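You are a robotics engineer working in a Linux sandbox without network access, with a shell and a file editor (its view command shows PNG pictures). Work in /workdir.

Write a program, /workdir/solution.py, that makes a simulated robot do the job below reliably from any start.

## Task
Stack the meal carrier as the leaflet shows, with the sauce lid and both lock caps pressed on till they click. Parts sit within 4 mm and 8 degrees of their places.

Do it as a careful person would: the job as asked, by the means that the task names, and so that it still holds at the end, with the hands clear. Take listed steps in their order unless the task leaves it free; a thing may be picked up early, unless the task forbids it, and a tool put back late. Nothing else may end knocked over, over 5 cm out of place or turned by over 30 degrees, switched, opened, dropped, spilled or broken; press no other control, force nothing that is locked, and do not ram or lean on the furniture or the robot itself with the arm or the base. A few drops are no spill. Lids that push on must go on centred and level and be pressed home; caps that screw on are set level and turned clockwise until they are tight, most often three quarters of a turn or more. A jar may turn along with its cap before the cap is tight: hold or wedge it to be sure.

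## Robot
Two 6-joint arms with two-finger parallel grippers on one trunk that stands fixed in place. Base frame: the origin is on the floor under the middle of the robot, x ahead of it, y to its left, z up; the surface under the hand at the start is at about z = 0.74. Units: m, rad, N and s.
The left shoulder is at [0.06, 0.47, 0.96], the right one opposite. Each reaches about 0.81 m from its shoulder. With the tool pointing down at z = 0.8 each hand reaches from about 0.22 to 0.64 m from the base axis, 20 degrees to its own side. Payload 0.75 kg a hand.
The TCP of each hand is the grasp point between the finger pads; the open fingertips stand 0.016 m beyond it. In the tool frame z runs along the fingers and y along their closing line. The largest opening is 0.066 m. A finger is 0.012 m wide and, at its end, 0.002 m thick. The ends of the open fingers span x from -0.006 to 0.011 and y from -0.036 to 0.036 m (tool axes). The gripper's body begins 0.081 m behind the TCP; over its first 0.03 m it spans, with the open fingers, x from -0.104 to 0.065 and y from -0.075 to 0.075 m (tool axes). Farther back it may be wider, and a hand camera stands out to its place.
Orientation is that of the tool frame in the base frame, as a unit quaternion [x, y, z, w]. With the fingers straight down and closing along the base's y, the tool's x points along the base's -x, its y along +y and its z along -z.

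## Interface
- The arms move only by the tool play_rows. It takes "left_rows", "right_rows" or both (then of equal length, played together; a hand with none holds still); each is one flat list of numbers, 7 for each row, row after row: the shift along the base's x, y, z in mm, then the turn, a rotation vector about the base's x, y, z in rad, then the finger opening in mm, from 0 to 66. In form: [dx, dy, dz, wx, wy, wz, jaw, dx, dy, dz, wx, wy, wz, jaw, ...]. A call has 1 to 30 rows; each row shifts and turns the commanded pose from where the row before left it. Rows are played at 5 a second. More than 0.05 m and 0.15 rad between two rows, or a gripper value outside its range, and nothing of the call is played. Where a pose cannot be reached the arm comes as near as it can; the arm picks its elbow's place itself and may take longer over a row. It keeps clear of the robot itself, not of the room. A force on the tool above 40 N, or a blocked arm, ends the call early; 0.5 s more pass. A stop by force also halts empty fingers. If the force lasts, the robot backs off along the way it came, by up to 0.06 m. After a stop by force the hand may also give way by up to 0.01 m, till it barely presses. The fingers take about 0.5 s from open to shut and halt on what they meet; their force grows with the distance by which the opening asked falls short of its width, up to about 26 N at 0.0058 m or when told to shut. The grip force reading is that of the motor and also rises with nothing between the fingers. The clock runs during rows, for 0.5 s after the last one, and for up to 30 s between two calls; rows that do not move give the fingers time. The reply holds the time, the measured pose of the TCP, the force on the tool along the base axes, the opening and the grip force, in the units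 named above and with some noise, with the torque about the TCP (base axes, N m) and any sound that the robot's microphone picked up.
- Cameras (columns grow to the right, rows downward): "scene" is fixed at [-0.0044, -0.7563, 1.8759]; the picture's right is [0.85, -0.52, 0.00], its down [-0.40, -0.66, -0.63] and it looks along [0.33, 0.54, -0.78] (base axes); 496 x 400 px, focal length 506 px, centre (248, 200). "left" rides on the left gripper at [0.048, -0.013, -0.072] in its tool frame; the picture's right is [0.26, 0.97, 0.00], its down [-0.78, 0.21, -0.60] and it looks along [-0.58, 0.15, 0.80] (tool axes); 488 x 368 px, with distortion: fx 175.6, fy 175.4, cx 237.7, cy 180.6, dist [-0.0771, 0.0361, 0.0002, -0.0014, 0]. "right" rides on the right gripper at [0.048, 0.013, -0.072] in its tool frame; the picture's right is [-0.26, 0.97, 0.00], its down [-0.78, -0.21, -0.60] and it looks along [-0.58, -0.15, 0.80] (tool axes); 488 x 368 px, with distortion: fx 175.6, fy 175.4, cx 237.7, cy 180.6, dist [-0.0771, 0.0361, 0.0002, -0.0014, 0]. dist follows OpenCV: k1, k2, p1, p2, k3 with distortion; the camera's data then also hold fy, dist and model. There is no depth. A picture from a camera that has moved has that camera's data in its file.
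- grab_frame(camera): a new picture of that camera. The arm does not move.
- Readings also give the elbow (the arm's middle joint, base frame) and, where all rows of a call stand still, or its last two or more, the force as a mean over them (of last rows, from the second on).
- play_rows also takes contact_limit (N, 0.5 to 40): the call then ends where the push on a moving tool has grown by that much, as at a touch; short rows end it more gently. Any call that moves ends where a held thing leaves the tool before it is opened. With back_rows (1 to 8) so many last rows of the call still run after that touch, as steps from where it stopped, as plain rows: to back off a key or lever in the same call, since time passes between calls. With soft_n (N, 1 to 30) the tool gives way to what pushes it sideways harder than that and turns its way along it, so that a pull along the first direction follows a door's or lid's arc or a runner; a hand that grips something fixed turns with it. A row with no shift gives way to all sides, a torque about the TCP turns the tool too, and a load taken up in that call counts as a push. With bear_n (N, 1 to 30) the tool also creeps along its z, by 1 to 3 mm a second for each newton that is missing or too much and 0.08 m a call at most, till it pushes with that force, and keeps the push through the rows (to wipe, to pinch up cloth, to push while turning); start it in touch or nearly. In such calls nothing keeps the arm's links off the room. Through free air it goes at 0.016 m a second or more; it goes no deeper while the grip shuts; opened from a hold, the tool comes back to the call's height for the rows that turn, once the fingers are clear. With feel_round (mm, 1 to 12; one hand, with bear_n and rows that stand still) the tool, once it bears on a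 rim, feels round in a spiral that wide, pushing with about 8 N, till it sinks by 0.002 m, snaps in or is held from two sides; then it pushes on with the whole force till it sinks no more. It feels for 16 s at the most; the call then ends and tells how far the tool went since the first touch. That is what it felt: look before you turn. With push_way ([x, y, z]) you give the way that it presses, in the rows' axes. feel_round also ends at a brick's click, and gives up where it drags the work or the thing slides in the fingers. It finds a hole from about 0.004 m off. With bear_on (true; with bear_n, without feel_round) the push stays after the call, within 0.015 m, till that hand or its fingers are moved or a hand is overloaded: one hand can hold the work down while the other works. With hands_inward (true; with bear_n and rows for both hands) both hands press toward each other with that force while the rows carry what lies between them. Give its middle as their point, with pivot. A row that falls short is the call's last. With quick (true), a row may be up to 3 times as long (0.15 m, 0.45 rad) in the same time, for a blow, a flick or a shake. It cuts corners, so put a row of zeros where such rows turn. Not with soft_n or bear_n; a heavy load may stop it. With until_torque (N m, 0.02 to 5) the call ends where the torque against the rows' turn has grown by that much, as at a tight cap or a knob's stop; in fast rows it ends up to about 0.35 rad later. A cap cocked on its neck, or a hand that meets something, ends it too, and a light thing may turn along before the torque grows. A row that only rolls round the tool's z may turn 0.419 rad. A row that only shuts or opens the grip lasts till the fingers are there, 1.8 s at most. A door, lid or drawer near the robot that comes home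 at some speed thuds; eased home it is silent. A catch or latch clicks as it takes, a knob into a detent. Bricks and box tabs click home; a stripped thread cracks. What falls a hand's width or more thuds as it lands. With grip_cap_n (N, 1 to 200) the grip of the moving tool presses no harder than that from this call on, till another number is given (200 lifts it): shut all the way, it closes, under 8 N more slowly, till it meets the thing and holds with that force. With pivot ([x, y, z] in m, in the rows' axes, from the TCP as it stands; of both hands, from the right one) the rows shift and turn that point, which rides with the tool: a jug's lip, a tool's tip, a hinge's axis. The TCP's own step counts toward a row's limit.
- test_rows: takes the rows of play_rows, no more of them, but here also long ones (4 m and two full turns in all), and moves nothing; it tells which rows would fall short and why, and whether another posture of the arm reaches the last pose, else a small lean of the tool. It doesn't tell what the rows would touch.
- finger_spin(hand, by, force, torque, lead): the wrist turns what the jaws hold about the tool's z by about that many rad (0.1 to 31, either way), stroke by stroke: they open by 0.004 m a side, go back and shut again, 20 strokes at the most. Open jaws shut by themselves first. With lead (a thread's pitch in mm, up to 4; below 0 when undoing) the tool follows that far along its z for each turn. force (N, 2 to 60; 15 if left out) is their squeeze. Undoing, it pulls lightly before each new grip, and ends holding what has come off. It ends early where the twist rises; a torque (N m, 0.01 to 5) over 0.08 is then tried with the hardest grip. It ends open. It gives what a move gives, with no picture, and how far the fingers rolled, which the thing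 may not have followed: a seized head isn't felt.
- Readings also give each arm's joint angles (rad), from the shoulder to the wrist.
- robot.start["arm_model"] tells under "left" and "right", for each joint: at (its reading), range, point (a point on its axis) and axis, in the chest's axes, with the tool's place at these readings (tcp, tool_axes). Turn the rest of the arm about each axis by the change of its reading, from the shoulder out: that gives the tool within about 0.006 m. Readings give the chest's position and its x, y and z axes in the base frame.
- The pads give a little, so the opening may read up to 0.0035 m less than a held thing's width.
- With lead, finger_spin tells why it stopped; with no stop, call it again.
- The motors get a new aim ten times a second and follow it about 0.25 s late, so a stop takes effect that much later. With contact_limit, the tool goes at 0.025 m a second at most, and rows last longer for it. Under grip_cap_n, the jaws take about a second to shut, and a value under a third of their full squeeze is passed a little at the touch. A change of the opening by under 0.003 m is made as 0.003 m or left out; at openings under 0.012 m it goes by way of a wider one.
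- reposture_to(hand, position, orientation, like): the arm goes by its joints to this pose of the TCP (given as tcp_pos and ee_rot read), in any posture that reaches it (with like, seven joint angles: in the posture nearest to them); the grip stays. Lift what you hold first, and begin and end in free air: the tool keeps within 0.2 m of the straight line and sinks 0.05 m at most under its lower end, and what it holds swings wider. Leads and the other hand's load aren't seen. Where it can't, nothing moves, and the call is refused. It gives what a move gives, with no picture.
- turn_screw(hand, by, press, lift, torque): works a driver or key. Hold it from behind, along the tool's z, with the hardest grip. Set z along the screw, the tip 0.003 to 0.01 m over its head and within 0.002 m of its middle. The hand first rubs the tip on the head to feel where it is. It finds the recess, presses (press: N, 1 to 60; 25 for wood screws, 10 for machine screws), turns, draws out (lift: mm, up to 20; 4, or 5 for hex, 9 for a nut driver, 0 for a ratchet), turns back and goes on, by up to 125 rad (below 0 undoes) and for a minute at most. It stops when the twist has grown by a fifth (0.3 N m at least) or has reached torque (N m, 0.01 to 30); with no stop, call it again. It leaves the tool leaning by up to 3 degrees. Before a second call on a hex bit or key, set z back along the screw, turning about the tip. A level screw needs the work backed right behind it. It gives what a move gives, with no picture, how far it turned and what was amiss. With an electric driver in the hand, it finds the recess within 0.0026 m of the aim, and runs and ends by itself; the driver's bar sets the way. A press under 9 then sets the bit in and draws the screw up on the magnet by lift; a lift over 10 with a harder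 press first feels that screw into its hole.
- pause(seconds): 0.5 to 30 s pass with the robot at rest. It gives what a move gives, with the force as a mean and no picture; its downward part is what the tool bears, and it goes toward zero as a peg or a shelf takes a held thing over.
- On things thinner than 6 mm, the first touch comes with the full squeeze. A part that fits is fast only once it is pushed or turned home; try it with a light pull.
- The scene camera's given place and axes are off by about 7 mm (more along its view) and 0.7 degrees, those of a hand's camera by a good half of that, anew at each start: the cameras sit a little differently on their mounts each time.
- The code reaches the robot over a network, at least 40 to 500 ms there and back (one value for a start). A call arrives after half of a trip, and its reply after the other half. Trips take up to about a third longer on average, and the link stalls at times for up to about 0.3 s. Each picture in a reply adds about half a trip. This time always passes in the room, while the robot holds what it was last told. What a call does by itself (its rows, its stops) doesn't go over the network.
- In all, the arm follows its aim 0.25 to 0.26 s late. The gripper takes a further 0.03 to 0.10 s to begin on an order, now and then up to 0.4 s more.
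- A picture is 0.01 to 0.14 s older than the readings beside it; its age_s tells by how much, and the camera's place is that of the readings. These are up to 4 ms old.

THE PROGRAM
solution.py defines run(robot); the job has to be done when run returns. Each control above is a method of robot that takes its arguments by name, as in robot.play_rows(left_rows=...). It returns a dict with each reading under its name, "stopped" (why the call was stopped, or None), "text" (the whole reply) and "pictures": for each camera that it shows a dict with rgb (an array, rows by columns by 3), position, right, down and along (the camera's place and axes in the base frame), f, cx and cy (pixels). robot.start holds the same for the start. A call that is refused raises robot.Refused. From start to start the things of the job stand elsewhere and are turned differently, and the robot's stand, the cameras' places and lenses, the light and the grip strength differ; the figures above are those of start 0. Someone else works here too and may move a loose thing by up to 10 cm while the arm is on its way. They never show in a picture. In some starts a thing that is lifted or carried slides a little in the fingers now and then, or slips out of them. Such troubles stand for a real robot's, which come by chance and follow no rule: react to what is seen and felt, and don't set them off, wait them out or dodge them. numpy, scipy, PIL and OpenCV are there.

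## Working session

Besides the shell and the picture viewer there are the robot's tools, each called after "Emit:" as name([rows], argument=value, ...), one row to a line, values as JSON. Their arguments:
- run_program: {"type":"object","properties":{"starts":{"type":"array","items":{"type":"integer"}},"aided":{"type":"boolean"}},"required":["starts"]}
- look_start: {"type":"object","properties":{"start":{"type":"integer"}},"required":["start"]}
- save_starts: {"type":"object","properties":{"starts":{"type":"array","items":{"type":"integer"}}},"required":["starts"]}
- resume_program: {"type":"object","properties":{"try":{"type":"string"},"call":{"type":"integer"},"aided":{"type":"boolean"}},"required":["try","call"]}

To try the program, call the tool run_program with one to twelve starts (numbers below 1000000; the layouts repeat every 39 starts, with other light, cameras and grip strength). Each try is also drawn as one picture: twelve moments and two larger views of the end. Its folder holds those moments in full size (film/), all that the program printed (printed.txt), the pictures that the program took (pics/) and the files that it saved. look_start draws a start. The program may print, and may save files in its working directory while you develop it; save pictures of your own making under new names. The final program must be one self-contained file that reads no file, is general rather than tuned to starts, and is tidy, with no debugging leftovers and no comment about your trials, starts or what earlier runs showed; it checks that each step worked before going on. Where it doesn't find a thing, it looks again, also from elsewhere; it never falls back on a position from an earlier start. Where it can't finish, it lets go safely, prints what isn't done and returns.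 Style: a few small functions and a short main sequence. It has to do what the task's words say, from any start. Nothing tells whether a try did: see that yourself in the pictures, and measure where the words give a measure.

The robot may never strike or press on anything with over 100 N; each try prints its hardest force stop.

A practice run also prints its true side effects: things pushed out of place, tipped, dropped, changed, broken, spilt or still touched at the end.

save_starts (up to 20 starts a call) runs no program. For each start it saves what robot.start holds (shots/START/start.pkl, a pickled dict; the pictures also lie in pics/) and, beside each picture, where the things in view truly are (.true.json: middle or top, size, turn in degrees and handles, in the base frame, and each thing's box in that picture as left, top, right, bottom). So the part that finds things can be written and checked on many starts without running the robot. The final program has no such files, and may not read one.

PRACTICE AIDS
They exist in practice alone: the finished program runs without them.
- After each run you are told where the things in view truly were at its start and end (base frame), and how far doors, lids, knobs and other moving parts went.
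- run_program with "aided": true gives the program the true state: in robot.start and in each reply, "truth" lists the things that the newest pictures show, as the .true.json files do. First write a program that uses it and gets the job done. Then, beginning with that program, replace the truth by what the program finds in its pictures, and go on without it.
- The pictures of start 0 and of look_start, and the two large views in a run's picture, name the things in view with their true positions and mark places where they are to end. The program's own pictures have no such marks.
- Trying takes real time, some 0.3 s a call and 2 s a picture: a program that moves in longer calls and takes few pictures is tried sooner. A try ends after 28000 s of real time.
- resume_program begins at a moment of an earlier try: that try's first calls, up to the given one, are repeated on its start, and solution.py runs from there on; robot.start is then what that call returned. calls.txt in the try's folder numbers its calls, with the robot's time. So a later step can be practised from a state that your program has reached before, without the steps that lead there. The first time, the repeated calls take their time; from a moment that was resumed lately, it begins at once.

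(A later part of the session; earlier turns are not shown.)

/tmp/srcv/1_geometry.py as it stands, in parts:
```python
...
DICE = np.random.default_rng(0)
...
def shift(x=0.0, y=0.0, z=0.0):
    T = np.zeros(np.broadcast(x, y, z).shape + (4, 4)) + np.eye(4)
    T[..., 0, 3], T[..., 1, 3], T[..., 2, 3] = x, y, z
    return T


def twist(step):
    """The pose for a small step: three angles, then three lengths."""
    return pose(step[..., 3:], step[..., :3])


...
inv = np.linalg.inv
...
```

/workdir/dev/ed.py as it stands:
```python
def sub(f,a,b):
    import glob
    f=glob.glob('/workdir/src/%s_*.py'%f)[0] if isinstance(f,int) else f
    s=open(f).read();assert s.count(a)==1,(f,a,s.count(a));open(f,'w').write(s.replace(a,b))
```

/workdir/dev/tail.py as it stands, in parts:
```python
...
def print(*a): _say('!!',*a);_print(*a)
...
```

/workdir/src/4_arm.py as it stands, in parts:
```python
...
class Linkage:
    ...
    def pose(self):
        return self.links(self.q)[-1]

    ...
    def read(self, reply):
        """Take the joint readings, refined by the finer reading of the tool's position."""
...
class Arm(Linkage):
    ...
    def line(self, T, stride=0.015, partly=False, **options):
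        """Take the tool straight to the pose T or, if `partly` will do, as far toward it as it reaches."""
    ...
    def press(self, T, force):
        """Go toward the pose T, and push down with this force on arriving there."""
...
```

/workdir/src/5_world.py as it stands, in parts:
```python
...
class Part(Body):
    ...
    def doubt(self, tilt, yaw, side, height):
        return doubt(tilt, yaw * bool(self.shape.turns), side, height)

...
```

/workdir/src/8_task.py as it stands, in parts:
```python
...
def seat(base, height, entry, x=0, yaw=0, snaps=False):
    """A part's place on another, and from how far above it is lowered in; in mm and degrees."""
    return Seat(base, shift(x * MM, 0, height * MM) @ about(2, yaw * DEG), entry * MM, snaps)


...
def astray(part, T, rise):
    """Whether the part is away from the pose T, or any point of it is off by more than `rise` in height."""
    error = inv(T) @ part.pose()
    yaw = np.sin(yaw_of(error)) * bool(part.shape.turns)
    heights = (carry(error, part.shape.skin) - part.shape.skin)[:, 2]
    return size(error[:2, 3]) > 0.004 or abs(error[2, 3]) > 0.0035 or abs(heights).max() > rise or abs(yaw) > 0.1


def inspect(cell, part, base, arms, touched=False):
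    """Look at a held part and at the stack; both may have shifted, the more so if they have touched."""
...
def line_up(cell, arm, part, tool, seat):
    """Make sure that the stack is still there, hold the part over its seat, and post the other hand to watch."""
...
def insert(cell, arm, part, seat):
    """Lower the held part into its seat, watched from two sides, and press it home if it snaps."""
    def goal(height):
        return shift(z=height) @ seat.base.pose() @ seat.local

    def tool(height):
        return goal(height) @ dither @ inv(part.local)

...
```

```bash
cd /workdir && cat src/5_world.py src/6_planner.py; cat dev/tail.py; cat dev/stat.py; cat dev/lg.sh
```

```text
# ---------------------------------------------------------------- the things on the table

Hold = namedtuple("Hold", "grips pads width opening leans roll")


def hold(places, tilts, width, opening, depth=4.5, leans=(0,), roll=0):
    """How to take a part. A place is where the pads meet it, `depth` mm from their tips, y being the closing line.

    The hand may lean sideways as it closes, and a round bar may roll between the pads by some degrees.
    """
    pads = shift(2.5 * MM, 0, (16 - depth) * MM)
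    ways = about(2, np.array([[0], [np.pi]])) @ about(1, np.pi - np.array(tilts) * DEG) @ inv(pads)
    grips = (places[:, None] @ ways.reshape(-1, 4, 4)).reshape(-1, 4, 4)
    return Hold(grips, pads, width * MM, opening, pads @ about(0, np.array(leans) * DEG) @ inv(pads), roll * DEG)


SLIDE = np.array([1 * DEG, 4 * DEG, 1.5 * DEG, 2 * MM, 0.4 * MM, 2 * MM])     # of a part between the pads
SEEN = 0.3                                                                    # the least share of edges borne out


class Part(Body):
    def __init__(self, belief, name, shape, radius, holds):
        super().__init__(belief, np.eye(4), np.zeros(6))
        self.name, self.shape, self.radius, self.holds = name, shape, radius, holds
        self.small = size(shape.skin[:, :2]).max() < 0.03
        self.known, self.snapped, self.quality = False, False, 0

    @property
    def fallen(self):
        return tilt_of(self.pose()) > 1

    @property
    def hold(self):
        """How to take the part as it stands or lies now; None if it is not to be moved."""
        return self.holds[-1 if self.fallen else 0] if self.holds else None

    def doubt(self, tilt, yaw, side, height):
        return doubt(tilt, yaw * bool(self.shape.turns), side, height)

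    def skin(self):
        return carry(self.pose(), self.shape.skin)

    def covers(self, points):
        """Which points lie over the part's outline."""
        local = carry(inv(self.pose()), points)[..., :2]
        if self.shape.turns == 1:
            return (abs(local) < abs(self.shape.skin[:, :2]).max(0)).all(-1)
        return size(local) < self.radius

    def upset(self):
        """The covariance of a mishap that may have shifted the part unseen."""
        if isinstance(self.parent, Linkage):
            root = adjoint(inv(self.local) @ self.hold.pads) * SLIDE * [6, 3, 4, 2.5, 3, 2.5]
            return root @ root.T
        stacked = self.parent and self.parent.hold
        raised = 4 if self.small else 0.2     # a small part may stand on the board's edge
        return np.diag(self.doubt(*(5, 3, 2.5, 3) if stacked else (raised, 8, 12, raised)) ** 2)

    def root(self):
        return self.parent.root() if isinstance(self.parent, Part) else self

    def rides_on(self, other):
        return self is other or isinstance(self.parent, Part) and self.parent.rides_on(other)


Sighting = namedtuple("Sighting", "rating pose views")


class World:
    def __init__(self):
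        self.belief = Belief()
        self.parts = []

    def add(self, name, shape, radius, *holds):
        self.parts.append(Part(self.belief, name, shape, radius * MM, holds))
        return self.parts[-1]

    def others(self, without=None):
        """The parts that have been found, but for one and whatever it carries."""
        return [part for part in self.parts if part.known and not part.rides_on(without)]

    def screens(self, without=None):
        return [(part.shape, part.pose()) for part in self.others(without)]

    def assembly(self, part):
        """The shape of a part together with all that it carries."""
        shape = Shape(part.shape.turns)
        shape.yaws = part.shape.yaws
        for other in [part] + [other for other in self.parts if other.rides_on(part) and other is not part]:
            shape.include(other.shape, inv(part.pose()) @ other.pose())
        return shape

    def observe(self, view, part, least, suspect):
        """Match one part in the view and, if it fits, learn from it. None if too little of it is in sight."""
        view.pose, T = view.arm.camera.pose(), part.pose()
        edges, spots = view.visible(part.shape, T, self.screens() + view.screens)
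        relative = inv(view.pose) @ T
        if len(edges) < 12 or view.trace(edges, relative)[3].sum() < 10:
            return None
        H = adjoint(inv(T)) @ (part.jacobian() - view.arm.camera.jacobian())
        prior = H @ self.belief.cov @ H.T + np.diag(doubt(0.2, 0.2, 0.3, 0.3) ** 2)
        match = view.fit(edges, spots, relative, prior)
        watched = isinstance(part.parent, Linkage) and part.parent is not view.arm
        if suspect and (match.quality < 0.23 or not watched):
            rival = view.fit(edges, spots, relative, prior + part.upset())
            if rival.quality * rival.tint ** 0.3 > max(0.36, match.quality * 1.3 + 2.5 / match.weight):
                match, prior = rival, prior + part.upset()
                self.belief.fade(part.slot, 1, part.upset())
        part.quality = max(part.quality, match.quality)
        if match.quality > least:
            self.belief.learn(H, prior, match.step, match.cov)
        return match

    def update(self, view, parts, least=0.33, suspect=None):
        """Match parts in the view: first the one that may have been shifted, then the largest in the picture."""
        def rank(part):
            edges = view.visible(part.shape, part.pose(), self.screens() + view.screens)[0]
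            return part is suspect, view.trace(edges, inv(view.pose) @ part.pose())[3].sum()

        now, view.arm.q = view.arm.q, view.q
        view.arm.settle()
        view.pose = view.arm.camera.pose()
        matches = {part: self.observe(view, part, least, part is suspect) for part in sorted(parts, key=rank)[::-1]}
        view.pose, view.arm.q = view.arm.camera.pose(), now
        return matches

    def vacant(self, part, points):
        """Which of these places on the table no other part takes up."""
        taken = [other.covers(points) for other in self.others(part) if other.name != "board"]
        return ~np.any(taken + [points[..., 0] < (0.6 if part and part.name == "leaflet" else 0.215)], axis=0)

    def polish(self, shape, views, poses, sigma):
        """The best poses near the given ones, by random search; with few views it is thorough and gives several."""
        def ranked(poses, scale, count, fineness=1.5):
            poses = poses[np.arange(count) % len(poses)]
            places = shift(*poses[:, :3, 3].T)
            poses = places @ twist(DICE.normal(size=(count, 6)) * sigma * scale) @ inv(places) @ poses
            return poses[np.argsort(-sum(view.score(edges, shape.spots, inv(view.pose) @ poses, fineness)
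                                         for view in views))]

        edges, thorough = shape.edges[::len(shape.edges) // 100 + 1], len(views) < 3
        poses = ranked(poses, 1.3, 3000) if thorough else ranked(poses, 1, 240, 3)
        for _ in range(3 if thorough else 1):
            if len(poses):
                best = ranked(ranked(poses[:1 if thorough else 6], 0.55, 240)[:6], 0.25, 240)[0]
                yield best
                poses = poses[size(carry(poses, edges[::9, :3]) - carry(best, edges[::9, :3])).mean(1) > 0.005]

    def matches(self, shape, views, T, screens):
        """For each view that shows the shape at about the pose T: the view, the match, and the pose in its camera."""
        for view in views:
            edges, spots = view.visible(shape, T, screens + [(shape, T)] + view.screens)
            if len(edges) > 10:
                match = view.fit(edges, spots, inv(view.pose) @ T, np.diag(doubt(0.3, 0.5, 1, 1) ** 2))
                yield view, match, inv(view.pose) @ T @ twist(match.step)

    def rate(self, shape, views, T, screens):
        """The share of the shape's outline that the views bear out at the pose T."""
        matches = [match for _, match, _ in self.matches(shape, views, T, screens)]
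        return sum(m.quality * m.tint * m.weight for m in matches) / (12 + sum(m.weight for m in matches))

    def right_way_round(self, shape, views, T, screens):
        """The pose T of a lock cap, turned end for end if its bore shows at the wrong end."""
        evidence = [view.bore(S) - view.bore(S @ END_FOR_END) for view, _, S in self.matches(shape, views, T, screens)]
        return T if sum(evidence) + 0.03 * T[2, 2] > 0 else T @ END_FOR_END

    def rests(self, part, T):
        """The ways in which the part may rest near T: poses to start from, their spread and their odds."""
        turn = 0.003 / size(part.shape.edges[:, :2]).max() / DEG
        round_about = about(2, spread(0, 2 * np.pi, 3 * DEG))
        upright = T @ round_about if part.name == "frame" else T[None]
        ring = T[:3, 3] + rim(part.radius + 0.012, 0, 0.01)
        boarded = sum(other.covers(ring).mean() for other in self.others(part) if other.name == "board")
        if boarded < 1:
            yield upright, part.doubt(0, turn, 2.5, 0), 1
        if boarded > 0.3:
            yield shift(z=0.009) @ upright, part.doubt(0, turn, 3.5, 0), 1
        if 0 < boarded < 1 and part.radius < 0.03 or T[2, 3] > TABLE and part.small:
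            yield shift(z=0.005) @ upright, doubt(10, 0, 3, 2), 0.85
        if part.name == "lock cap":
            for height in [0] * int(boarded < 1) + [0.009] * int(boarded > 0.3):
                yield shift(z=0.0097 + height) @ T @ round_about @ LYING, doubt(0, 5, 3, 0), 0.95

    def guesses(self, part, shape, chart):
        """Where the part may be: on the table or, if it has been seen before, in a dish or still on the stack."""
        floors = [(functools.partial(self.vacant, part), 5, TABLE)]
        if part.known and part.small:
            floors += [(dish.covers, 1, dish.pose()[2, 3] + 0.0025) for dish in self.others(part) if dish.radius == DISH
                       and not any(other.radius == DISH and other.pose()[2, 3] > dish.pose()[2, 3] + 0.01
                                   and dish.covers(other.pose()[None, :3, 3])[0] for other in self.others())]
        for floor in floors:
            for T in chart.candidates(shape, *floor):
                yield from self.rests(part, T)
        if part.known and part.name == "handle":
            for T in chart.candidates(Shape(1).include(shape, TOPPLED), *floors[0]):
                yield from self.rests(part, T @ TOPPLED)
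        if part.parent:
            yield part.pose()[None], part.doubt(0.3, 0.3, 0.3, 0.3), 1.3
            yield part.pose()[None], part.doubt(5, 3, 2.5, 2.5), 0.9

    def search(self, part, chart):
        """Sightings of the part on the chart, one for each place, the best first."""
        results, shape, screens = [], self.assembly(part), self.screens(part)
        for poses, sigma, odds in self.guesses(part, shape, chart) if chart.views else ():
            views = [view for view in chart.views if view.covers(poses[0])]
            for T in self.polish(shape, views, poses, sigma) if views else ():
                T = self.right_way_round(shape, views, T, screens) if part.name == "lock cap" else T
                results.append((odds * self.rate(shape, views, T, screens), T))
        results.sort(key=lambda result: -result[0])
        return [Sighting(rating, T, chart.views) for i, (rating, T) in enumerate(results)
                if rating > 0.12 and all(size(T[:2, 3] - better[:2, 3]) > 0.03 for _, better in results[:i])]

    def enter(self, part, T):
        """Note that the part, with all that it carries, has been found at the pose T."""
        if part.shape.turns == 2 and T[:3, 0] @ part.pose()[:3, 0] < 0:
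            T = T @ about(2, np.pi)
        part.reset(T, part.doubt(*(0.1, 2, 3, 0.3) if tilt_of(T) < 0.01 else (5, 5, 3, 3)))
        for other in self.parts:
            other.known |= other.rides_on(part)

    def calibrate(self, views):
        """A first calibration of both arms, on whatever pots and lids each picture shows."""
        start, parts, self.parts = self.belief.cov.copy(), self.parts, []
        for view in views:
            self.update(view, self.others(), 0.4)
            chart = Chart([view])
            for shape in (lid_shape(), pot_shape()):
                for T in chart.candidates(shape, lambda cells: self.vacant(None, cells), 4, TABLE):
                    if size(T[:3, 3] - view.pose[:3, 3]) < 0.55 and self.vacant(None, T[None, :3, 3])[0]:
                        mark = self.add("mark", shape, 100)
                        mark.reset(T, doubt(0.1, 0, 15, 0.2))
                        mark.known = True
                        match = self.update(view, [mark], 0.5)[mark]
                        mark.known = bool(match and match.quality > 0.5)
                        if not mark.known:
                            self.belief.dismiss(self.parts.pop())
        self.replay(views, start)
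        while self.parts:
            self.belief.dismiss(self.parts.pop())
        self.parts = parts

    def replay(self, views, start):
        """Go through the views again, starting from the present estimates but with the first doubts."""
        self.belief.cov[:] = 0
        self.belief.cov[:len(start), :len(start)] = start
        for part in self.others():
            part.loosen(part.doubt(0.1, 3, 5, 0.2) * (not part.parent))
        for view in views:
            view.place()
            self.update(view, self.others())


DISH = 60 * MM                                                 # the radius of pots and lids
LYING = about(1, 90 * DEG) @ shift(z=-0.0105)                  # a lock cap on its side, about its middle
END_FOR_END = shift(z=0.021) @ about(0, np.pi)
TOPPLED = shift(0, 0.02, 0.0124) @ about(0, 96 * DEG)          # the handle on its side


# ---------------------------------------------------------------- finding room for the arms

SLEEVE = Tube(32, 0, 0, 300, step=16).skin
BACK = shift(z=-0.07)       # from a grip, back along the fingers
LIFT = shift(z=0.04)


def arm_skin(arm, q, hand):
    """Points on the hand (given in the tool's frame) and on the forearm, for the joint readings q."""
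    frames = arm.links(q)
    return np.concatenate([carry(frames[-1], hand), carry(frames[2], SLEEVE)], axis=-2)


def loaded_hand(arm):
    """Points on the gripper and on what it holds, in the tool's frame."""
    hand = hand_shape(round(arm.width / MM if arm.held else arm.jaw)).skin
    return np.vstack([hand, carry(arm.held.local, arm.held.shape.skin[::2])]) if arm.held else hand


class Room:
    """What an arm has to keep clear of: some points, the table, the trunk and the unseen far corner."""

    def __init__(self, clouds):
        self.tree = cKDTree(np.vstack(clouds), balanced_tree=False, compact_nodes=False)

    def gaps(self, points):
        x, y, z = np.moveaxis(points, -1, 0)
        return np.min([self.tree.query(points, distance_upper_bound=0.035)[0].clip(None, 0.035), z - TABLE,
                       np.maximum(x - 0.12, np.maximum(z - 1, abs(y) - 0.25)), np.maximum(0.72 - x, y + 0.58)], axis=0)

    def crowding(self, arm, q, opening):
        """The cost of how near things come at these postures; fingertips may come nearer than the rest."""
        hand = hand_shape(opening).skin
        hand = hand[hand[:, 2] < 0.008]
        leeway = np.r_[np.interp(hand[:, 2], [-0.06, 0], [1, 1.7]), np.ones(len(SLEEVE))]
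        gap = (self.gaps(arm_skin(arm, q, hand)) * leeway).min()
        return 8 * max(0, 1 - gap / 0.022) ** 2 if gap > 0.0065 else np.inf

    def passable(self, arm, hand, ends, gaps, margin):
        """Whether the way between two postures keeps the margin, or at least gains room away from its ends."""
        travel = size(np.diff(arm_skin(arm, np.linspace(*ends, 5), hand[::40]), axis=0)).sum(0).max()
        shares = spread(0, 1, 0.012 / (travel + 1e-9))
        need = np.minimum(gaps[0] + 0.1 * travel * shares, gaps[1] + 0.1 * travel * (1 - shares)).clip(None, margin)
        q = ends[0] + shares[:, None] * (ends[1] - ends[0])
        if arm.held:
            tilts = tilt_of(arm.links(q)[-1] @ arm.held.local)
            if tilts.max() > max(tilts[[0, -1]]) + 20 * DEG:
                return False
        return all((self.gaps(arm_skin(arm, q[i::4], hand)).min(1) > need[i::4] - 0.003).all()
                   for i in range(min(4, len(q))))

    def route(self, arm, goal, margin):
        """Postures that lead to the goal, by a lazily checked road map. None if there are none."""
        hand, ends = loaded_hand(arm), np.array([arm.q, goal])
        gaps = self.gaps(arm_skin(arm, ends, hand)).min(1)
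        if self.passable(arm, hand, ends, gaps, margin):
            return [goal]
        nodes = waypoints(arm, ends)
        room = self.gaps(arm_skin(arm, nodes, hand[::3])).min(1)
        nodes, gaps = np.vstack([ends, nodes[room > margin]]), np.r_[gaps, room[room > margin]]
        lengths, checked = size((nodes[:, None] - nodes) * [1, 1.2, 0.8, 0.4, 0.4, 0.3]) + 0.05, set()
        for _ in range(200):
            before, path = dijkstra(lengths, indices=0, return_predecessors=True)[1], [1]
            if before[1] < 0:
                return None
            while path[0]:
                path.insert(0, before[path[0]])
            for edge in zip(path, path[1:]):
                if edge not in checked and not self.passable(arm, hand, nodes[[*edge]], gaps[[*edge]], margin):
                    lengths[edge] = np.inf
                    break
                checked.add(edge)
            else:
                return list(nodes[path[1:]])
        return None


def waypoints(arm, ends, count=90):
    """Postures above, and a little beside, the direct way between two postures."""
    T = arm.links(ends[0] + DICE.uniform(-0.5, 1.5, (600, 1)).clip(0, 1) * (ends[1] - ends[0]))[-1]
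    inward = unit((arm.shoulder - T[:, :3, 3]) * [1, 1, 0]) * DICE.uniform(0, 0.15, (600, 1))
    aside = (inward + DICE.normal(0, 0.04, (600, 3))) * DICE.uniform(-0.3, 1, (600, 1)).clip(0)
    T[:, :3, 3] += aside + DICE.uniform(0, 0.27, (600, 1)) * [0, 0, 1]
    q = arm.joints(T)
    return q[np.isfinite(arm.strain(q)) & (T[:, 2, 3] < 1.12)][:count]


def cheapest(costs, extra):
    """The index with the least cost plus extra cost, where the extra is dear to work out and never negative."""
    best, least = None, np.inf
    for index in zip(*np.unravel_index(np.argsort(costs, axis=None), costs.shape)):
        if not costs[index] < least:
            break
        total = costs[index] + extra(*index)
        if total < least:
            best, least = index, total
    return best


def effort(arm, T):
    """The cost of runs of tool poses (along the last axis but two) for the arm, from its joints and its tilt."""
    q = arm.joints(T)
    unbroken = (abs(np.diff(q, axis=-2)) < 1.2).all((-1, -2))
    return np.where(unbroken, arm.strain(q).max(-1), np.inf) + (tilt_of(-T[..., 0, :, :]) / (42 * DEG)) ** 2


Plan = namedtuple("Plan", "arm grip reach course")


def choose(arms, world, part, courses, prices=0):
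    """The best arm and grip to take the part with, and the best of the courses (runs of its poses) to give it."""
    grips, leans = part.hold.grips, part.hold.leans
    takes = part.pose() @ grips[:, None] @ leans
    takes = np.stack([takes, takes @ BACK @ shift(z=0.035), takes @ BACK, LIFT @ takes], axis=2)
    cocked = abs((part.pose() @ grips)[:, None, 2, 1]) / (4 * DEG)
    taking = np.array([effort(arm, takes) + size(turn_of(leans)) / (2 * DEG) + cocked for arm in arms])
    costs = taking.min(-1)[:, None] + np.zeros((len(courses), 1)) + prices

    def puts(course, grip):
        T = courses[course] @ grips[grip]
        return np.concatenate([T, T[..., -1:, :, :] @ np.array([BACK @ shift(z=0.035), BACK])], axis=-3)

    for a, grip in zip(*np.nonzero(np.isfinite(taking.min(-1)))):
        costs[a, :, grip] += effort(arms[a], puts(slice(None), grip)) if cocked[grip] < 5 else np.inf
    rooms = [Room([other.skin() for other in world.others(without)]) for without in (None, part)]
    known = {}

    def crowding(a, stage, T):
        key = a, stage, (T[[0, -1]].round(3) + 0.0).tobytes()
        if key not in known:
            known[key] = rooms[stage].crowding(arms[a], arms[a].joints(T), part.hold.opening)
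        return known[key]

    def extra(a, course, grip):
        first = crowding(a, 0, takes[grip, taking[a, grip].argmin(), :3])
        return first if first == np.inf else first + crowding(a, 1, puts(course, grip))

    best = cheapest(costs, extra)
    if best is None:
        return None
    a, course, grip = best
    return Plan(arms[a], grips[grip], grips[grip] @ leans[taking[a, grip].argmin()], course)


def vantage(arm, room, points, screens, ranges, shun):
    """A posture in which the arm's camera sees the points, if it can from another side than the places to shun."""
    spot = (points.min(0) + points.max(0)) / 2
    bearing, dip, distance, roll = (grid.ravel() for grid in np.meshgrid(
        np.arange(0, 360, 20) * DEG, np.array([25, 38, 51, 64, 77]) * DEG, ranges, np.array([0, 140, 180, 220]) * DEG))
    sights = shift(*spot) @ about(2, bearing) @ about(1, 90 * DEG + dip) @ shift(z=-distance)
    q = arm.joints(sights @ about(2, roll) @ about(1, 9 * DEG) @ shift(*-arm.camera.local[:3, 3]))
    costs = arm.strain(q) + ((dip - 46 * DEG) / (25 * DEG)) ** 2 + (distance - ranges[0]) / 0.06 + np.sin(roll) ** 2
    costs += DICE.uniform(0, 0.4, len(costs)) + 0.5 * (size(q - arm.q) > 0.1)
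    for place in shun:
        costs += 4 * (sights[:, :3, 2] @ unit(spot - place)).clip(0) ** 2

    def extra(i):
        if room.gaps(arm_skin(arm, q[i], hand_shape(66).skin)).min() < 0.026:
            return np.inf
        hidden = [solid.hides(carry(inv(T), points), carry(inv(T), sights[i, None, :3, 3])[0])
                  for shape, T in screens for solid in shape.solids]
        return 5 * np.any(hidden, axis=0).mean() if hidden else 0

    best = cheapest(costs, extra)
    return None if best is None else q[best]


# ---- development logging (not part of the final file)
import pickle, time, traceback
_NAMES={'blue pot':'blue carrier pot','yellow pot':'yellow carrier pot','red pot':'red carrier pot','lid':'carrier lid','frame':'carrier frame','handle':'carrier handle','leaflet':'meal carrier leaflet','board':'drying board','divider':'pot divider'}
_LOG=[];_TXT=[];_S={'n':0,'clock':0,'truth':[],'cell':None}
def _say(*a): _TXT.append('%4d %6.1f '%(_S['n'],_S['clock'])+' '.join(str(x) for x in a))
def _f(v,k=1000,n=1): return '['+' '.join('%.*f'%(n,x*k) for x in np.ravel(v))+']'
class _Spy:
    def __init__(s,r): s.r=r;s.start=r.start;s.Refused=r.Refused
    def __getattr__(s,name):
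        def call(**k):
            _S['n']+=1;d=getattr(s.r,name)(**k);_S['clock']=d.get('clock',_S['clock'])
            e={a:b for a,b in d.items() if a!='pictures'}
            if d.get('pictures'):
                e['pictures']={c:{a:b for a,b in p.items() if a!='rgb'} for c,p in d['pictures'].items()};_S['truth']=d.get('truth') or []
            _LOG.append(('call',_S['n'],name,k,e))
            if d.get('stopped') or d.get('heard') or 'out of reach' in d.get('text',''): _say('   *',name,'stopped:',d.get('stopped'),'heard:',d.get('heard'),'OOR' if 'out of reach' in d.get('text','') else '')
            return d
        return call
def _snap(cell):
    B=cell.world.belief.bodies;ix=lambda b:B.index(b) if b is not None else None
    out=[]
    for b in B:
        d={k:(v.copy() if isinstance(v,np.ndarray) else v) for k,v in b.__dict__.items() if isinstance(v,(np.ndarray,float,int,bool,str))}
        for k in('parent','held'):
            if hasattr(b,k): d[k]=('ref',ix(getattr(b,k)))
        out.append(d)
    return cell.world.belief.cov.copy(),out
def _err(p):
    c=[t for t in _S['truth'] if t['name']==_NAMES.get(p.name,p.name)]
    if not c: return None
    X=p.pose();m=carry(X,(p.shape.skin.min(0)+p.shape.skin.max(0))[None]/2)[0]
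    t=min(c,key=lambda t:size(m-t['centre']))
    return m-t['centre'],((yaw_of(X)/DEG-t['yaw']+90)%180-90 if p.shape.turns else 0),t
def _tell(p):
    e=_err(p)
    if e is None: return '%s z%.0f t%.0f'%(p.name,p.pose()[2,3]*1000,tilt_of(p.pose())/DEG)
    return '%s err%s y%.1f t%.0f/%d true%s foot%.0f'%(p.name,_f(e[0]),e[1],tilt_of(p.pose())/DEG,e[2]['tilt'],_f(e[2]['centre'][:2],n=0),e[2]['foot_top_z'][0]*1000)
def _wrap(owner,name,before=None,after=None):
    f=owner[name] if isinstance(owner,dict) else getattr(owner,name)
    def g(*a,**k):
        if before: before(*a,**k)
        r=f(*a,**k)
        if after: after(r,*a,**k)
        return r
    owner.__setitem__(name,g) if isinstance(owner,dict) else setattr(owner,name,g)
_M={}
def _keep(r,w,view,parts,*a,**k): _M.clear();_M.update(r)
_wrap(World,'update',after=_keep)
def _look0(cell,arm,part,*a,**k): _LOG.append(('snap',_S['n']+1,arm.side,cell.world.belief.bodies.index(part),_snap(cell)));_S['was']=part.pose()
def _look1(r,cell,arm,part,*a,**k):
    m=_M.get(part);base=_S.get('base')
    _say('  look',arm.side[0],'q%.2f w%.0f'%(m.quality,m.weight) if m else 'unseen','moved',_f(part.pose()[:3,3]-_S['was'][:3,3]),_tell(part),
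         *(['|','q%.2f'%_M[base].quality if _M.get(base) else 'unseen',_tell(base)] if base is not None and base is not part else []))
_wrap(Cell,'look',_look0,_look1)
_wrap(Cell,'survey',after=lambda r,c:_say('survey',' | '.join('%s %s'%(p.name,_f(p.pose()[:3,3],n=0)) for p in c.world.others())))
_wrap(World,'search',after=lambda r,w,p,*a,**k:_say('  search',p.name,*['%.2f %s t%.0f'%(q,_f(T[:3,3],n=0),tilt_of(T)/DEG) for q,T,_ in r[:2]]))
_wrap(Cell,'pick',lambda c,p,plan:_say('pick',p.name,plan.arm.side,'tilt %.0f'%(tilt_of(-p.pose()@plan.reach)/DEG)),lambda r,c,p,plan:_say('  width %.1f'%(plan.arm.width*1000)))
_wrap(Cell,'find',lambda c,p,*a,**k:_say('find',p.name))
_wrap(Cell,'put_aside',lambda c,p,*a:(_S.update(base=None),_say('aside',p.name)))
_wrap(globals(),'stack',lambda c,p,s:(_S.update(base=s.base),_say('STACK',p.name)))
_wrap(Cell,'release',lambda c,arm,*a,**k:_say('  release'))
def _home(r,arm,T,*a,**k): _say('  home',_f(T[:3,3]-arm.pose()[:3,3]),_f(turn_of(T@inv(arm.pose())),1/DEG))
_wrap(Arm,'home_in',after=_home)
_wrap(Arm,'press',after=lambda r,arm,T,f,*a,**k:_say('  press',f,_f(T[:3,3]-arm.pose()[:3,3]),_f(turn_of(T@inv(arm.pose())),1/DEG)))
_wrap(Cell,'__init__',after=lambda r,c,*a:_S.update(cell=c))
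_print=print
def print(*a): _say('!!',*a);_print(*a)
_run=run
def run(robot):
    t=time.process_time()
    try: _run(_Spy(robot))
    except Exception: print(traceback.format_exc()[-700:])
    _say('end cpu %.0f'%(time.process_time()-t))
    open('log.txt','w').write('\n'.join(_TXT)+'\n');pickle.dump(_LOG,open('log.pkl','wb'))
import glob,sys,collections,re
S=collections.defaultdict(list)
for r in sorted(sum((glob.glob('/workdir/runs/%s_start*'%p) for p in sys.argv[1:]),[])):
    part=None;n=0;held=False
    try: L=open(r+'/log.txt').read().split('\n')
    except OSError: continue
    for l in L:
        w=l.split()
        if len(w)<3: continue
        if w[2]=='STACK': part=' '.join(w[3:]);n=0;held=False
        if w[2]=='pick': held=False;n=0
        if w[2]=='width': held=True
        if w[2]=='home' and held: n+=1
        if w[2] in('release','!!') and n: S[part].append(str(n)+('!' if w[2]=='!!' else ''));n=0
for p,v in S.items(): print('%-11s'%p,' '.join(v))
#!/bin/sh
# lg.sh run from to
awk -v a=$2 -v b=$3 '$1>=a && $1<=b' /workdir/runs/$1/log.txt | sed -e 's/ | unseen.*//' -e 's/moved \[[^]]*\] //' -e 's/  */ /g' -e 's/play_rows stopped: //' | cut -c1-${4:-170}
```

```bash
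cd /workdir && python dev/stat.py 026 027 028 029; grep -n "STACK" runs/029_start26/log.txt | head -20
```

```text
blue pot    1 1 2 2 1 1 1 1 1 1 1 1 1 1 1 1 1 1 1 1 1 1 1 1 1 1 1 1 1 4 1 2 1
divider     1 1 1 1 1 1 2 1 1 1 1 1 1 1 1 1 1 1 1 1 1 1 1 1 1 1 1 1 1 1 1 1 1
lid         1 1 1 1 1 1 1 1 1 1 1 1 1 1 1 1 1 1 1 1 1 1 1 1 1 1 1 1 1 1 1 1 1 1 1 1 1 1 1 1 1 1 1 1 1 1 1 1 1 2 1 1 1 1 1 1 1 1 1 1 1 1 1 1 1 1 1 1 1 1 1 1 1 1 1 1 1 1 1 1 1 1 1 1 1 2 1 1 1 1 1 1 1 2! 1 1 1
yellow pot  1 1 1 1 1 1 1 1 1 1 1 1 1 1 1 1 1 1 1 1 1 1 1 1 2 2 1 1 1 1 1 1
sauce tub   1 1 1 1 2 1 1 1 1 1 1 1 1 2 2 1 1 1 1 1 1 1 1 1 1 1 1 1 1 2 1 1
sauce lid   1 1 1 1 1 1 1 1 1 2 1 1 1 1 1 1 1 1 1 1 1 1 1 5 1 1 1 1 1 1 2 1
red pot     1 2 1 1 1 1 1 1 1 1 1 1 1 1 1 1 1 1 1 1 1 1 1 1 1 1 1 1 1 3 1 1
handle      1 1 1 1 5! 1 1 1 1 1 1 1 1 1 1 1 1 1 1 1 1 1 1 1 1 1 1 1 1 1 2
lock cap    1 1 1 1 1 1 1 2 1 1 1 1 1 2 1 1 1 1 1 1 2 1 1 1 1 1 1 1 1 1 1 1 1 1 1 1 2 1 5! 5! 5! 5! 5! 1 1 2 1 1 1 1 1 2 1 1 1 1 1 1 1 1 1 1 1
16:  38   56.9 STACK blue pot
71: 129  243.1 STACK divider
93: 162  299.8 STACK lid
104: 177  326.8 STACK lid
125: 209  378.4 STACK yellow pot
147: 246  436.2 STACK sauce tub
168: 279  491.5 STACK sauce lid
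215: 350  589.5 STACK lid
236: 387  647.2 STACK red pot
258: 422  701.8 STACK lid
279: 455  754.4 STACK handle
300: 493  814.7 STACK lock cap
323: 529  870.4 STACK lock cap
```

```bash
cd /workdir && dev/lg.sh 029_start26 290 350 200; echo; grep -n STACK runs/029_start33/log.txt | head -3
```

```text
 290 514.5 look r q0.74 w51 sauce lid err[-1.2 -2.0 0.3] y0.0 t1/1 true[294 -513] foot781
 292 519.1 look l unseen sauce lid err[-1.0 -2.2 0.0] y0.0 t1/1 true[295 -513] foot781 | q0.43 sauce tub err[1.3 0.2 0.2] y0.0 t0/0 true[316 0] foot805
 295 525.2 look r q0.77 w52 sauce lid err[3.0 0.2 0.5] y0.0 t2/2 true[301 -1] foot944 | q0.75 sauce tub err[1.8 0.4 0.2] y0.0 t0/0 true[316 0] foot805
 296 525.2 look l unseen sauce lid err[3.2 0.1 0.5] y0.0 t2/2 true[301 -1] foot944 | q0.43 sauce tub err[2.0 0.2 0.2] y0.0 t0/0 true[316 0] foot805
 299 532.7 look r q0.67 w52 sauce lid err[2.3 -0.8 -1.0] y0.0 t0/1 true[317 -1] foot836 | q0.79 sauce tub err[2.0 0.2 0.3] y0.0 t0/0 true[316 0] foot805
 300 532.7 look l q0.53 w51 sauce lid err[2.3 -0.9 -0.7] y0.0 t1/1 true[317 -1] foot836 | q0.44 sauce tub err[2.0 0.2 0.2] y0.0 t0/0 true[316 0] foot805
 303 536.8 home [0.3 -0.1 2.9] [0.4 -0.2 -0.4]
 305 540.0 press 2 [-0.9 -1.5 -4.5] [-0.5 0.5 -0.0]
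 306 540.0 look r q0.60 w50 sauce lid err[1.0 -0.7 -0.8] y0.0 t5/3 true[317 2] foot831 | q0.74 sauce tub err[2.1 0.1 -0.8] y0.0 t0/3 true[316 0] foot805
 307 540.0 look l q0.54 w53 sauce lid err[3.3 -0.2 -0.2] y0.0 t2/3 true[316 2] foot830
 309 542.9 look r q0.74 w53 sauce lid err[2.9 -0.3 -1.1] y0.0 t2/3 true[315 0] foot836 | q0.69 sauce tub err[3.1 0.1 0.2] y0.0 t0/0 true[315 0] foot805
 310 542.9 look l q0.62 w52 sauce lid err[2.8 -0.3 -0.7] y0.0 t3/3 true[315 0] foot836 | q0.31 sauce tub err[3.1 0.2 0.2] y0.0 t0/0 true[315 0] foot805
 313 547.2 home [0.1 0.6 -1.4] [-0.2 0.2 0.1]
 315 551.0 press 2 [-0.4 -1.9 -4.2] [-0.3 0.0 -0.2]
 316 551.0 look r q0.70 w52 sauce lid err[2.9 0.1 -1.0] y0.0 t1/2 true[316 2] foot831 | q0.62 sauce tub err[3.0 0.2 0.2] y0.0 t0/0 true[315 0] foot805
 317 551.0 look l q0.55 w53 sauce lid err[3.0 0.1 -0.7] y0.0 t2/2 true[316 2] foot831
 319 554.1 look r q0.75 w51 sauce lid err[3.3 -0.3 -1.1] y0.0 t1/2 true[315 3] foot838 | q0.53 sauce tub err[3.4 0.1 0.2] y0.0 t0/0 true[315 0] foot805
 320 554.1 look l q0.59 w53 sauce lid err[3.0 -0.4 -0.7] y0.0 t2/2 true[315 3] foot838 | q0.26 sauce tub err[3.3 0.1 0.2] y0.0 t0/0 true[315 0] foot805
 324 559.2 home [-0.3 0.6 0.1] [-0.1 -0.0 -0.2]
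 326 563.2 press 2 [-1.1 -1.6 -4.5] [-0.5 0.2 -0.1]
 327 563.2 look r q0.75 w51 sauce lid err[2.8 0.3 -0.9] y0.0 t1/2 true[317 2] foot831 | q0.48 sauce tub err[3.3 0.2 0.2] y0.0 t0/1 true[315 0] foot805
 328 563.2 look l q0.54 w53 sauce lid err[2.5 0.1 -0.3] y0.0 t2/2 true[317 2] foot831
 330 566.1 look r q0.74 w50 sauce lid err[3.2 0.2 -0.8] y0.0 t0/1 true[314 2] foot839 | q0.50 sauce tub err[3.2 0.3 0.2] y0.0 t0/0 true[315 0] foot805
 331 566.1 look l q0.64 w54 sauce lid err[2.9 0.3 -0.5] y0.0 t0/1 true[314 2] foot839 | q0.28 sauce tub err[3.1 0.4 0.2] y0.0 t0/0 true[315 0] foot805
 332 568.3 home [-0.1 0.4 -0.9] [0.0 -0.1 -0.0]
 334 572.2 press 2 [-1.1 -1.4 -3.6] [-0.4 0.2 -0.1]
 335 572.2 look r q0.76 w50 sauce lid err[2.4 -0.1 -1.4] y0.0 t3/3 true[317 3] foot830 | q0.40 sauce tub err[2.8 0.3 0.2] y0.0 t0/0 true[315 0] foot805
 336 572.2 look l q0.55 w53 sauce lid err[2.4 -0.1 -1.1] y0.0 t3/4 true[317 3] foot830
 338 575.2 look r q0.73 w47 sauce lid err[3.2 0.6 -0.8] y0.0 t2/3 true[314 -1] foot835 | q0.40 sauce tub err[2.8 1.3 0.2] y0.0 t0/0 true[315 -1] foot805
 339 575.2 look l q0.57 w56 sauce lid err[2.9 0.4 -0.3] y0.0 t2/3 true[314 -1] foot835 | q0.30 sauce tub err[2.8 1.2 0.2] y0.0 t0/0 true[315 -1] foot805
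 340 577.2 home [0.0 -0.3 0.4] [0.1 -0.1 -0.1]
 342 581.0 press 2 [1.1 0.9 -0.1] [0.2 -0.0 0.1]
 343 581.0 look r q0.70 w47 sauce lid err[2.8 0.1 -0.7] y0.0 t0/1 true[315 -1] foot828 | q0.36 sauce tub err[2.7 1.2 0.2] y0.0 t0/0 true[315 -1] foot805
 344 581.0 look l q0.45 w55 sauce lid err[2.8 -0.2 -0.4] y0.0 t0/1 true[315 -1] foot828
 345 584.2 * None heard: snap 
 345 584.2 press 7 [0.2 0.9 1.0] [-0.1 -0.4 0.6]
 346 586.2 press 0 [0.6 0.4 0.2] [0.1 0.1 0.1]
 346 586.2 release
 349 589.5 look r q0.75 w69 sauce lid err[4.5 -0.1 0.2] y0.0 t0/0 true[313 -1] foot827 | q0.51 sauce tub err[4.7 0.7 0.2] y0.0 t0/0 true[313 -1] foot805
 350 589.5 look l q0.42 w65 sauce lid err[3.9 0.3 0.3] y0.0 t0/0 true[313 -1] foot827
 350 589.5 STACK lid
 350 589.5 pick lid right tilt 0

16:  38   58.7 STACK blue pot
99: 183  342.4 STACK divider
121: 219  400.3 STACK lid
```

```bash
cd /workdir && dev/lg.sh 029_start33 130 183 210 | grep -v "look l unseen"; echo; grep -n "STACK\|home\|press" runs/029_start37/log.txt | sed -n 1,0p
```

```text
 130 266.2 look l q0.49 w114 blue pot err[4.6 3.6 0.6] y0.4 t0/0 true[316 410] foot740
 131 267.8 home [-1.0 0.2 -0.4] [-0.1 0.1 -0.1]
 132 269.3 width 2.6
 134 271.2 look l q0.44 w144 blue pot err[4.8 3.0 1.6] y-0.1 t0/1 true[319 408] foot778
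 136 275.8 look r unseen blue pot err[4.0 2.6 2.5] y-0.1 t0/1 true[321 408] foot779
 139 282.6 look l q0.47 w154 blue pot err[6.1 0.9 1.9] y-0.2 t2/1 true[308 2] foot940
 140 282.6 look r q0.60 w69 blue pot err[5.5 1.3 1.3] y-0.4 t1/1 true[308 2] foot940
 143 287.5 look l q0.48 w153 blue pot err[4.9 1.8 1.3] y-0.1 t1/1 true[312 -3] foot906
 144 287.5 look r q0.59 w270 blue pot err[4.9 1.1 0.5] y-0.1 t1/1 true[312 -2] foot905
 144 287.5 home [-0.1 -0.3 0.9] [-0.0 -0.4 -0.5]
 146 292.5 press 2 [-0.9 -1.6 3.6] [-0.3 0.5 0.4]
 147 292.5 look l q0.51 w149 blue pot err[5.6 1.9 1.7] y-0.0 t0/1 true[312 -2] foot876
 148 292.5 look r q0.57 w257 blue pot err[5.8 1.8 1.0] y0.1 t0/1 true[312 -2] foot876
 150 296.1 look l q0.51 w154 blue pot err[5.3 2.0 0.5] y-0.0 t0/1 true[312 -5] foot905
 151 296.1 look r q0.58 w270 blue pot err[5.9 1.9 0.3] y0.1 t0/1 true[312 -5] foot906
 154 300.4 home [-0.4 -0.3 -1.1] [-0.5 -0.1 -0.3]
 156 305.1 press 2 [-0.4 -1.5 3.1] [-0.3 0.4 0.3]
 157 305.1 look l q0.53 w148 blue pot err[6.4 1.4 1.5] y-0.2 t1/1 true[311 -1] foot876
 158 305.1 look r q0.54 w258 blue pot err[6.1 1.6 0.6] y-0.2 t1/1 true[311 -1] foot876
 160 308.8 look l q0.49 w155 blue pot err[5.9 1.6 0.6] y0.1 t0/1 true[313 -2] foot907
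 161 308.8 look r q0.59 w269 blue pot err[5.8 1.4 1.0] y0.1 t0/1 true[313 -2] foot907
 164 313.1 home [-0.0 -0.6 0.3] [-0.3 -0.2 0.1]
 166 317.2 press 2 [1.1 -1.9 2.9] [-0.8 0.5 0.6]
 167 317.2 look l q0.53 w148 blue pot err[5.8 1.2 1.9] y-0.5 t1/1 true[311 -1] foot876
 168 317.2 look r q0.55 w259 blue pot err[5.7 1.4 1.1] y-0.5 t1/1 true[311 -1] foot876
 170 321.0 look l q0.49 w155 blue pot err[6.6 2.2 1.1] y0.2 t1/0 true[308 -3] foot904
 171 321.0 look r q0.56 w267 blue pot err[6.7 2.0 1.2] y0.3 t0/0 true[308 -3] foot904
 172 323.0 home [-0.2 0.4 -0.0] [0.6 -0.2 0.2]
 174 327.7 press 2 [-0.8 -0.6 1.2] [-0.2 0.5 0.0]
 175 327.7 look l q0.52 w150 blue pot err[6.5 1.7 1.5] y0.1 t1/1 true[310 -2] foot878
 176 327.7 look r q0.53 w258 blue pot err[6.6 1.9 0.9] y0.2 t0/1 true[310 -2] foot878
 178 336.9 press 2 [-0.1 0.7 -0.7] [-0.0 0.3 0.2]
 179 339.0 press 0 [0.6 0.9 -1.2] [0.1 -0.2 0.1]
 179 339.0 release
 182 342.4 look l q0.49 w176 blue pot err[4.9 2.7 0.6] y0.3 t0/0 true[311 -4] foot745
 183 342.4 look r q0.54 w204 blue pot err[5.2 1.9 0.6] y0.2 t0/0 true[311 -4] foot745
 183 342.4 STACK divider
 183 342.4 pick divider right tilt 15

16:  38   55.9 STACK blue pot
```

```bash
cd /workdir && cat > dev/miss.py <<'E'
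import glob,sys,re
for r in sorted(sum((glob.glob('/workdir/runs/%s_start*'%p) for p in sys.argv[1:]),[])):
    try: L=open(r+'/log.txt').read().split('\n')
    except OSError: continue
    part=None;held=False;cur=[]
    for i,l in enumerate(L):
        w=l.split()
        if len(w)<3: continue
        if w[2]=='STACK': part=' '.join(w[3:]);held=False;cur=[]
        if w[2]=='pick': held=False;cur=[]
        if w[2]=='width': held=True
        if w[2]=='home' and held:
            for m in L[i+1:i+4]:
                if m.split()[2:4]==['press','2']: cur.append(re.findall(r'\[[^]]*\]',m)[0]);break
        if w[2] in('release','!!') and cur:
            if len(cur)>1: print(r[-11:],part,*cur)
            cur=[]
E
python dev/miss.py 025 026 027 028 029
```

```text
/025_start1 handle [2.2 3.6 -9.1] [-2.7 -0.4 -3.0]
025_start11 handle [-0.6 0.0 -3.0] [-0.7 -0.4 -1.7]
025_start27 sauce lid [-1.0 -2.0 -4.0] [1.4 0.6 0.5]
025_start27 lid [-0.6 -2.0 -3.2] [1.1 -0.8 -3.7]
/025_start3 yellow pot [0.6 0.0 -0.4] [0.5 -0.0 -0.9] [0.6 1.0 0.8]
26_start114 blue pot [-0.0 -0.1 -2.4] [-0.2 -0.2 -0.1]
26_start114 red pot [0.5 -0.2 -2.4] [-0.0 1.0 1.2]
026_start82 blue pot [0.2 -1.8 1.9] [0.9 -1.5 0.6]
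026_start84 sauce tub [-2.7 -4.6 -7.2] [-0.4 -0.5 -0.2]
026_start84 handle [-1.4 7.5 -18.8] [0.4 10.4 -20.2] [0.3 9.0 -19.1] [1.4 5.9 -17.0] [-5.1 2.4 -7.5]
026_start84 lock cap [-5.8 -3.3 -12.4] [-0.6 1.0 -0.7]
026_start93 divider [-2.1 -2.5 -3.9] [0.6 -1.9 -0.7]
27_start103 lock cap [-3.6 -4.0 -13.3] [0.7 0.1 -2.7]
027_start14 sauce lid [-1.5 -2.0 -4.0] [-0.6 -0.7 -1.5]
027_start16 lock cap [-4.0 -1.4 -10.5] [-1.3 0.3 -1.2]
/027_start9 sauce tub [-2.8 -3.8 -5.5] [0.0 1.3 0.3]
28_start113 sauce tub [-0.8 -1.4 -4.0] [-0.3 -0.1 -1.0]
028_start19 lid [-0.9 -3.7 -7.3] [-0.2 -0.4 -0.6]
028_start21 lock cap [-3.4 -5.2 -10.7] [-0.3 -0.2 -1.4]
028_start22 lock cap [-1.4 -0.7 -4.9] [-0.4 -0.2 -4.2] [0.9 0.0 -3.9] [-0.4 -0.5 -3.6] [-1.3 1.8 0.2]
028_start22 lock cap [-0.8 -2.2 -14.0] [-1.3 -2.8 -14.5] [-2.1 -2.6 -15.3] [-1.0 -3.0 -15.1] [-1.4 -2.7 -15.0]
028_start22 lock cap [-3.3 -3.4 -12.6] [-2.8 -3.5 -13.1] [-2.8 -3.0 -13.8] [-2.5 -2.7 -13.5] [-3.7 -2.4 -13.5]
028_start22 lock cap [-1.7 -3.0 -14.0] [-2.1 -4.2 -14.2] [-1.3 -5.2 -14.8] [-1.6 -3.5 -14.9] [-1.8 -3.7 -14.8]
028_start22 lock cap [-3.9 -4.3 -12.7] [-5.4 -3.9 -12.1] [-3.8 -3.7 -12.9] [-3.7 -4.1 -12.8] [-4.4 -3.9 -14.5]
/028_start8 lock cap [0.2 -2.2 -3.5] [-0.1 -0.6 -2.8]
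029_start26 sauce lid [-0.9 -1.5 -4.5] [-0.4 -1.9 -4.2] [-1.1 -1.6 -4.5] [-1.1 -1.4 -3.6] [1.1 0.9 -0.1]
029_start28 yellow pot [-0.1 1.2 -3.4] [0.8 -0.1 -1.6]
029_start29 yellow pot [0.4 -1.8 4.3] [0.9 -1.9 0.1]
029_start30 lock cap [-2.2 -2.5 -12.4] [-0.1 -0.8 -1.7]
029_start33 blue pot [-0.9 -1.6 3.6] [-0.4 -1.5 3.1] [1.1 -1.9 2.9] [-0.8 -0.6 1.2]
029_start33 lid [0.8 -1.9 -7.0] [0.5 0.0 -0.7]
029_start34 sauce tub [-1.8 -4.2 -6.0] [0.4 -0.1 -2.1]
029_start34 red pot [2.4 2.0 -2.5] [-0.7 -0.6 -2.5] [0.0 -1.5 0.6]
029_start37 blue pot [0.1 -0.6 3.2] [-0.2 -1.0 0.9]
029_start37 sauce lid [-3.3 -3.4 -5.5] [-0.1 -0.1 -0.8]
029_start38 lid [-1.6 -1.0 -3.9] [-5.0 -0.3 -6.8]
029_start38 handle [-1.3 1.9 -3.0] [0.9 -1.4 -0.3]
```

```bash
cd /workdir && cp -r src old/src_v6 && python - <<'E'
import sys; sys.path.insert(0,'/workdir/dev')
from ed import sub
sub(8,'''        return goal(height) @ dither @ inv(part.local)

    dither = np.eye(4)
    watcher = line_up(cell, arm, part, tool, seat)
    depth = seat.entry - 0.026 if seat.entry > 0.04 else 0
    for miss in range(5):
        dither = twist(DICE.uniform(-1, 1, 6) * part.doubt(0, 1.5, 1.2, 0) * (miss > 1))
        arm.line(tool(seat.entry), contact_limit=22)
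''','''        return goal(height) @ offset @ inv(part.local)

    offset, drift = np.eye(4), np.zeros(2)
    watcher = line_up(cell, arm, part, tool, seat)
    depth = seat.entry - 0.026 if seat.entry > 0.04 else 0
    for allowance, jitter in TRIES:
        offset = shift(*-allowance * drift) @ twist(jitter * DICE.uniform(-1, 1, 6) * part.doubt(0, 1.5, 1.2, 0))
        arm.line(tool(seat.entry), contact_limit=22)
''')
sub(8,'''        arm.press(tool(depth), 2)
        inspect(cell, part, seat.base, [arm, watcher], touched=True)
        if "snap" not in arm.heard and astray(part, goal(depth), 0.011):
            continue
        dither = np.eye(4)
''','''        arm.press(tool(depth), 2)
        drift = (inv(goal(depth) @ offset) @ part.pose())[:2, 3].clip(-0.0015, 0.0015)
        inspect(cell, part, seat.base, [arm, watcher], touched=True)
        if "snap" not in arm.heard and astray(part, goal(depth), 0.011):
            continue
        offset = np.eye(4)
''')
sub(8,'''SEATED = (0.2, 0.6, 0.8, 0.3)     # the play of a part in its seat: tilt, turn, sideways, height
''','''SEATED = (0.2, 0.6, 0.8, 0.3)     # the play of a part in its seat: tilt, turn, sideways, height
# For each go at a seat: how much to allow for the arm's last sideways drift, and how much to aim off at random.
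TRIES = [(0, 0), (0, 0), (1, 0), (0, 1), (0.7, 1), (0, 1)]
''')
E
awk 'length>120 {print FILENAME": "FNR": "length}' src/*.py
```

```text
src/4_arm.py: 19: 126
src/4_arm.py: 45: 123
src/4_arm.py: 143: 127
src/7_job.py: 201: 123
src/7_job.py: 247: 121
src/8_task.py: 261: 170
```

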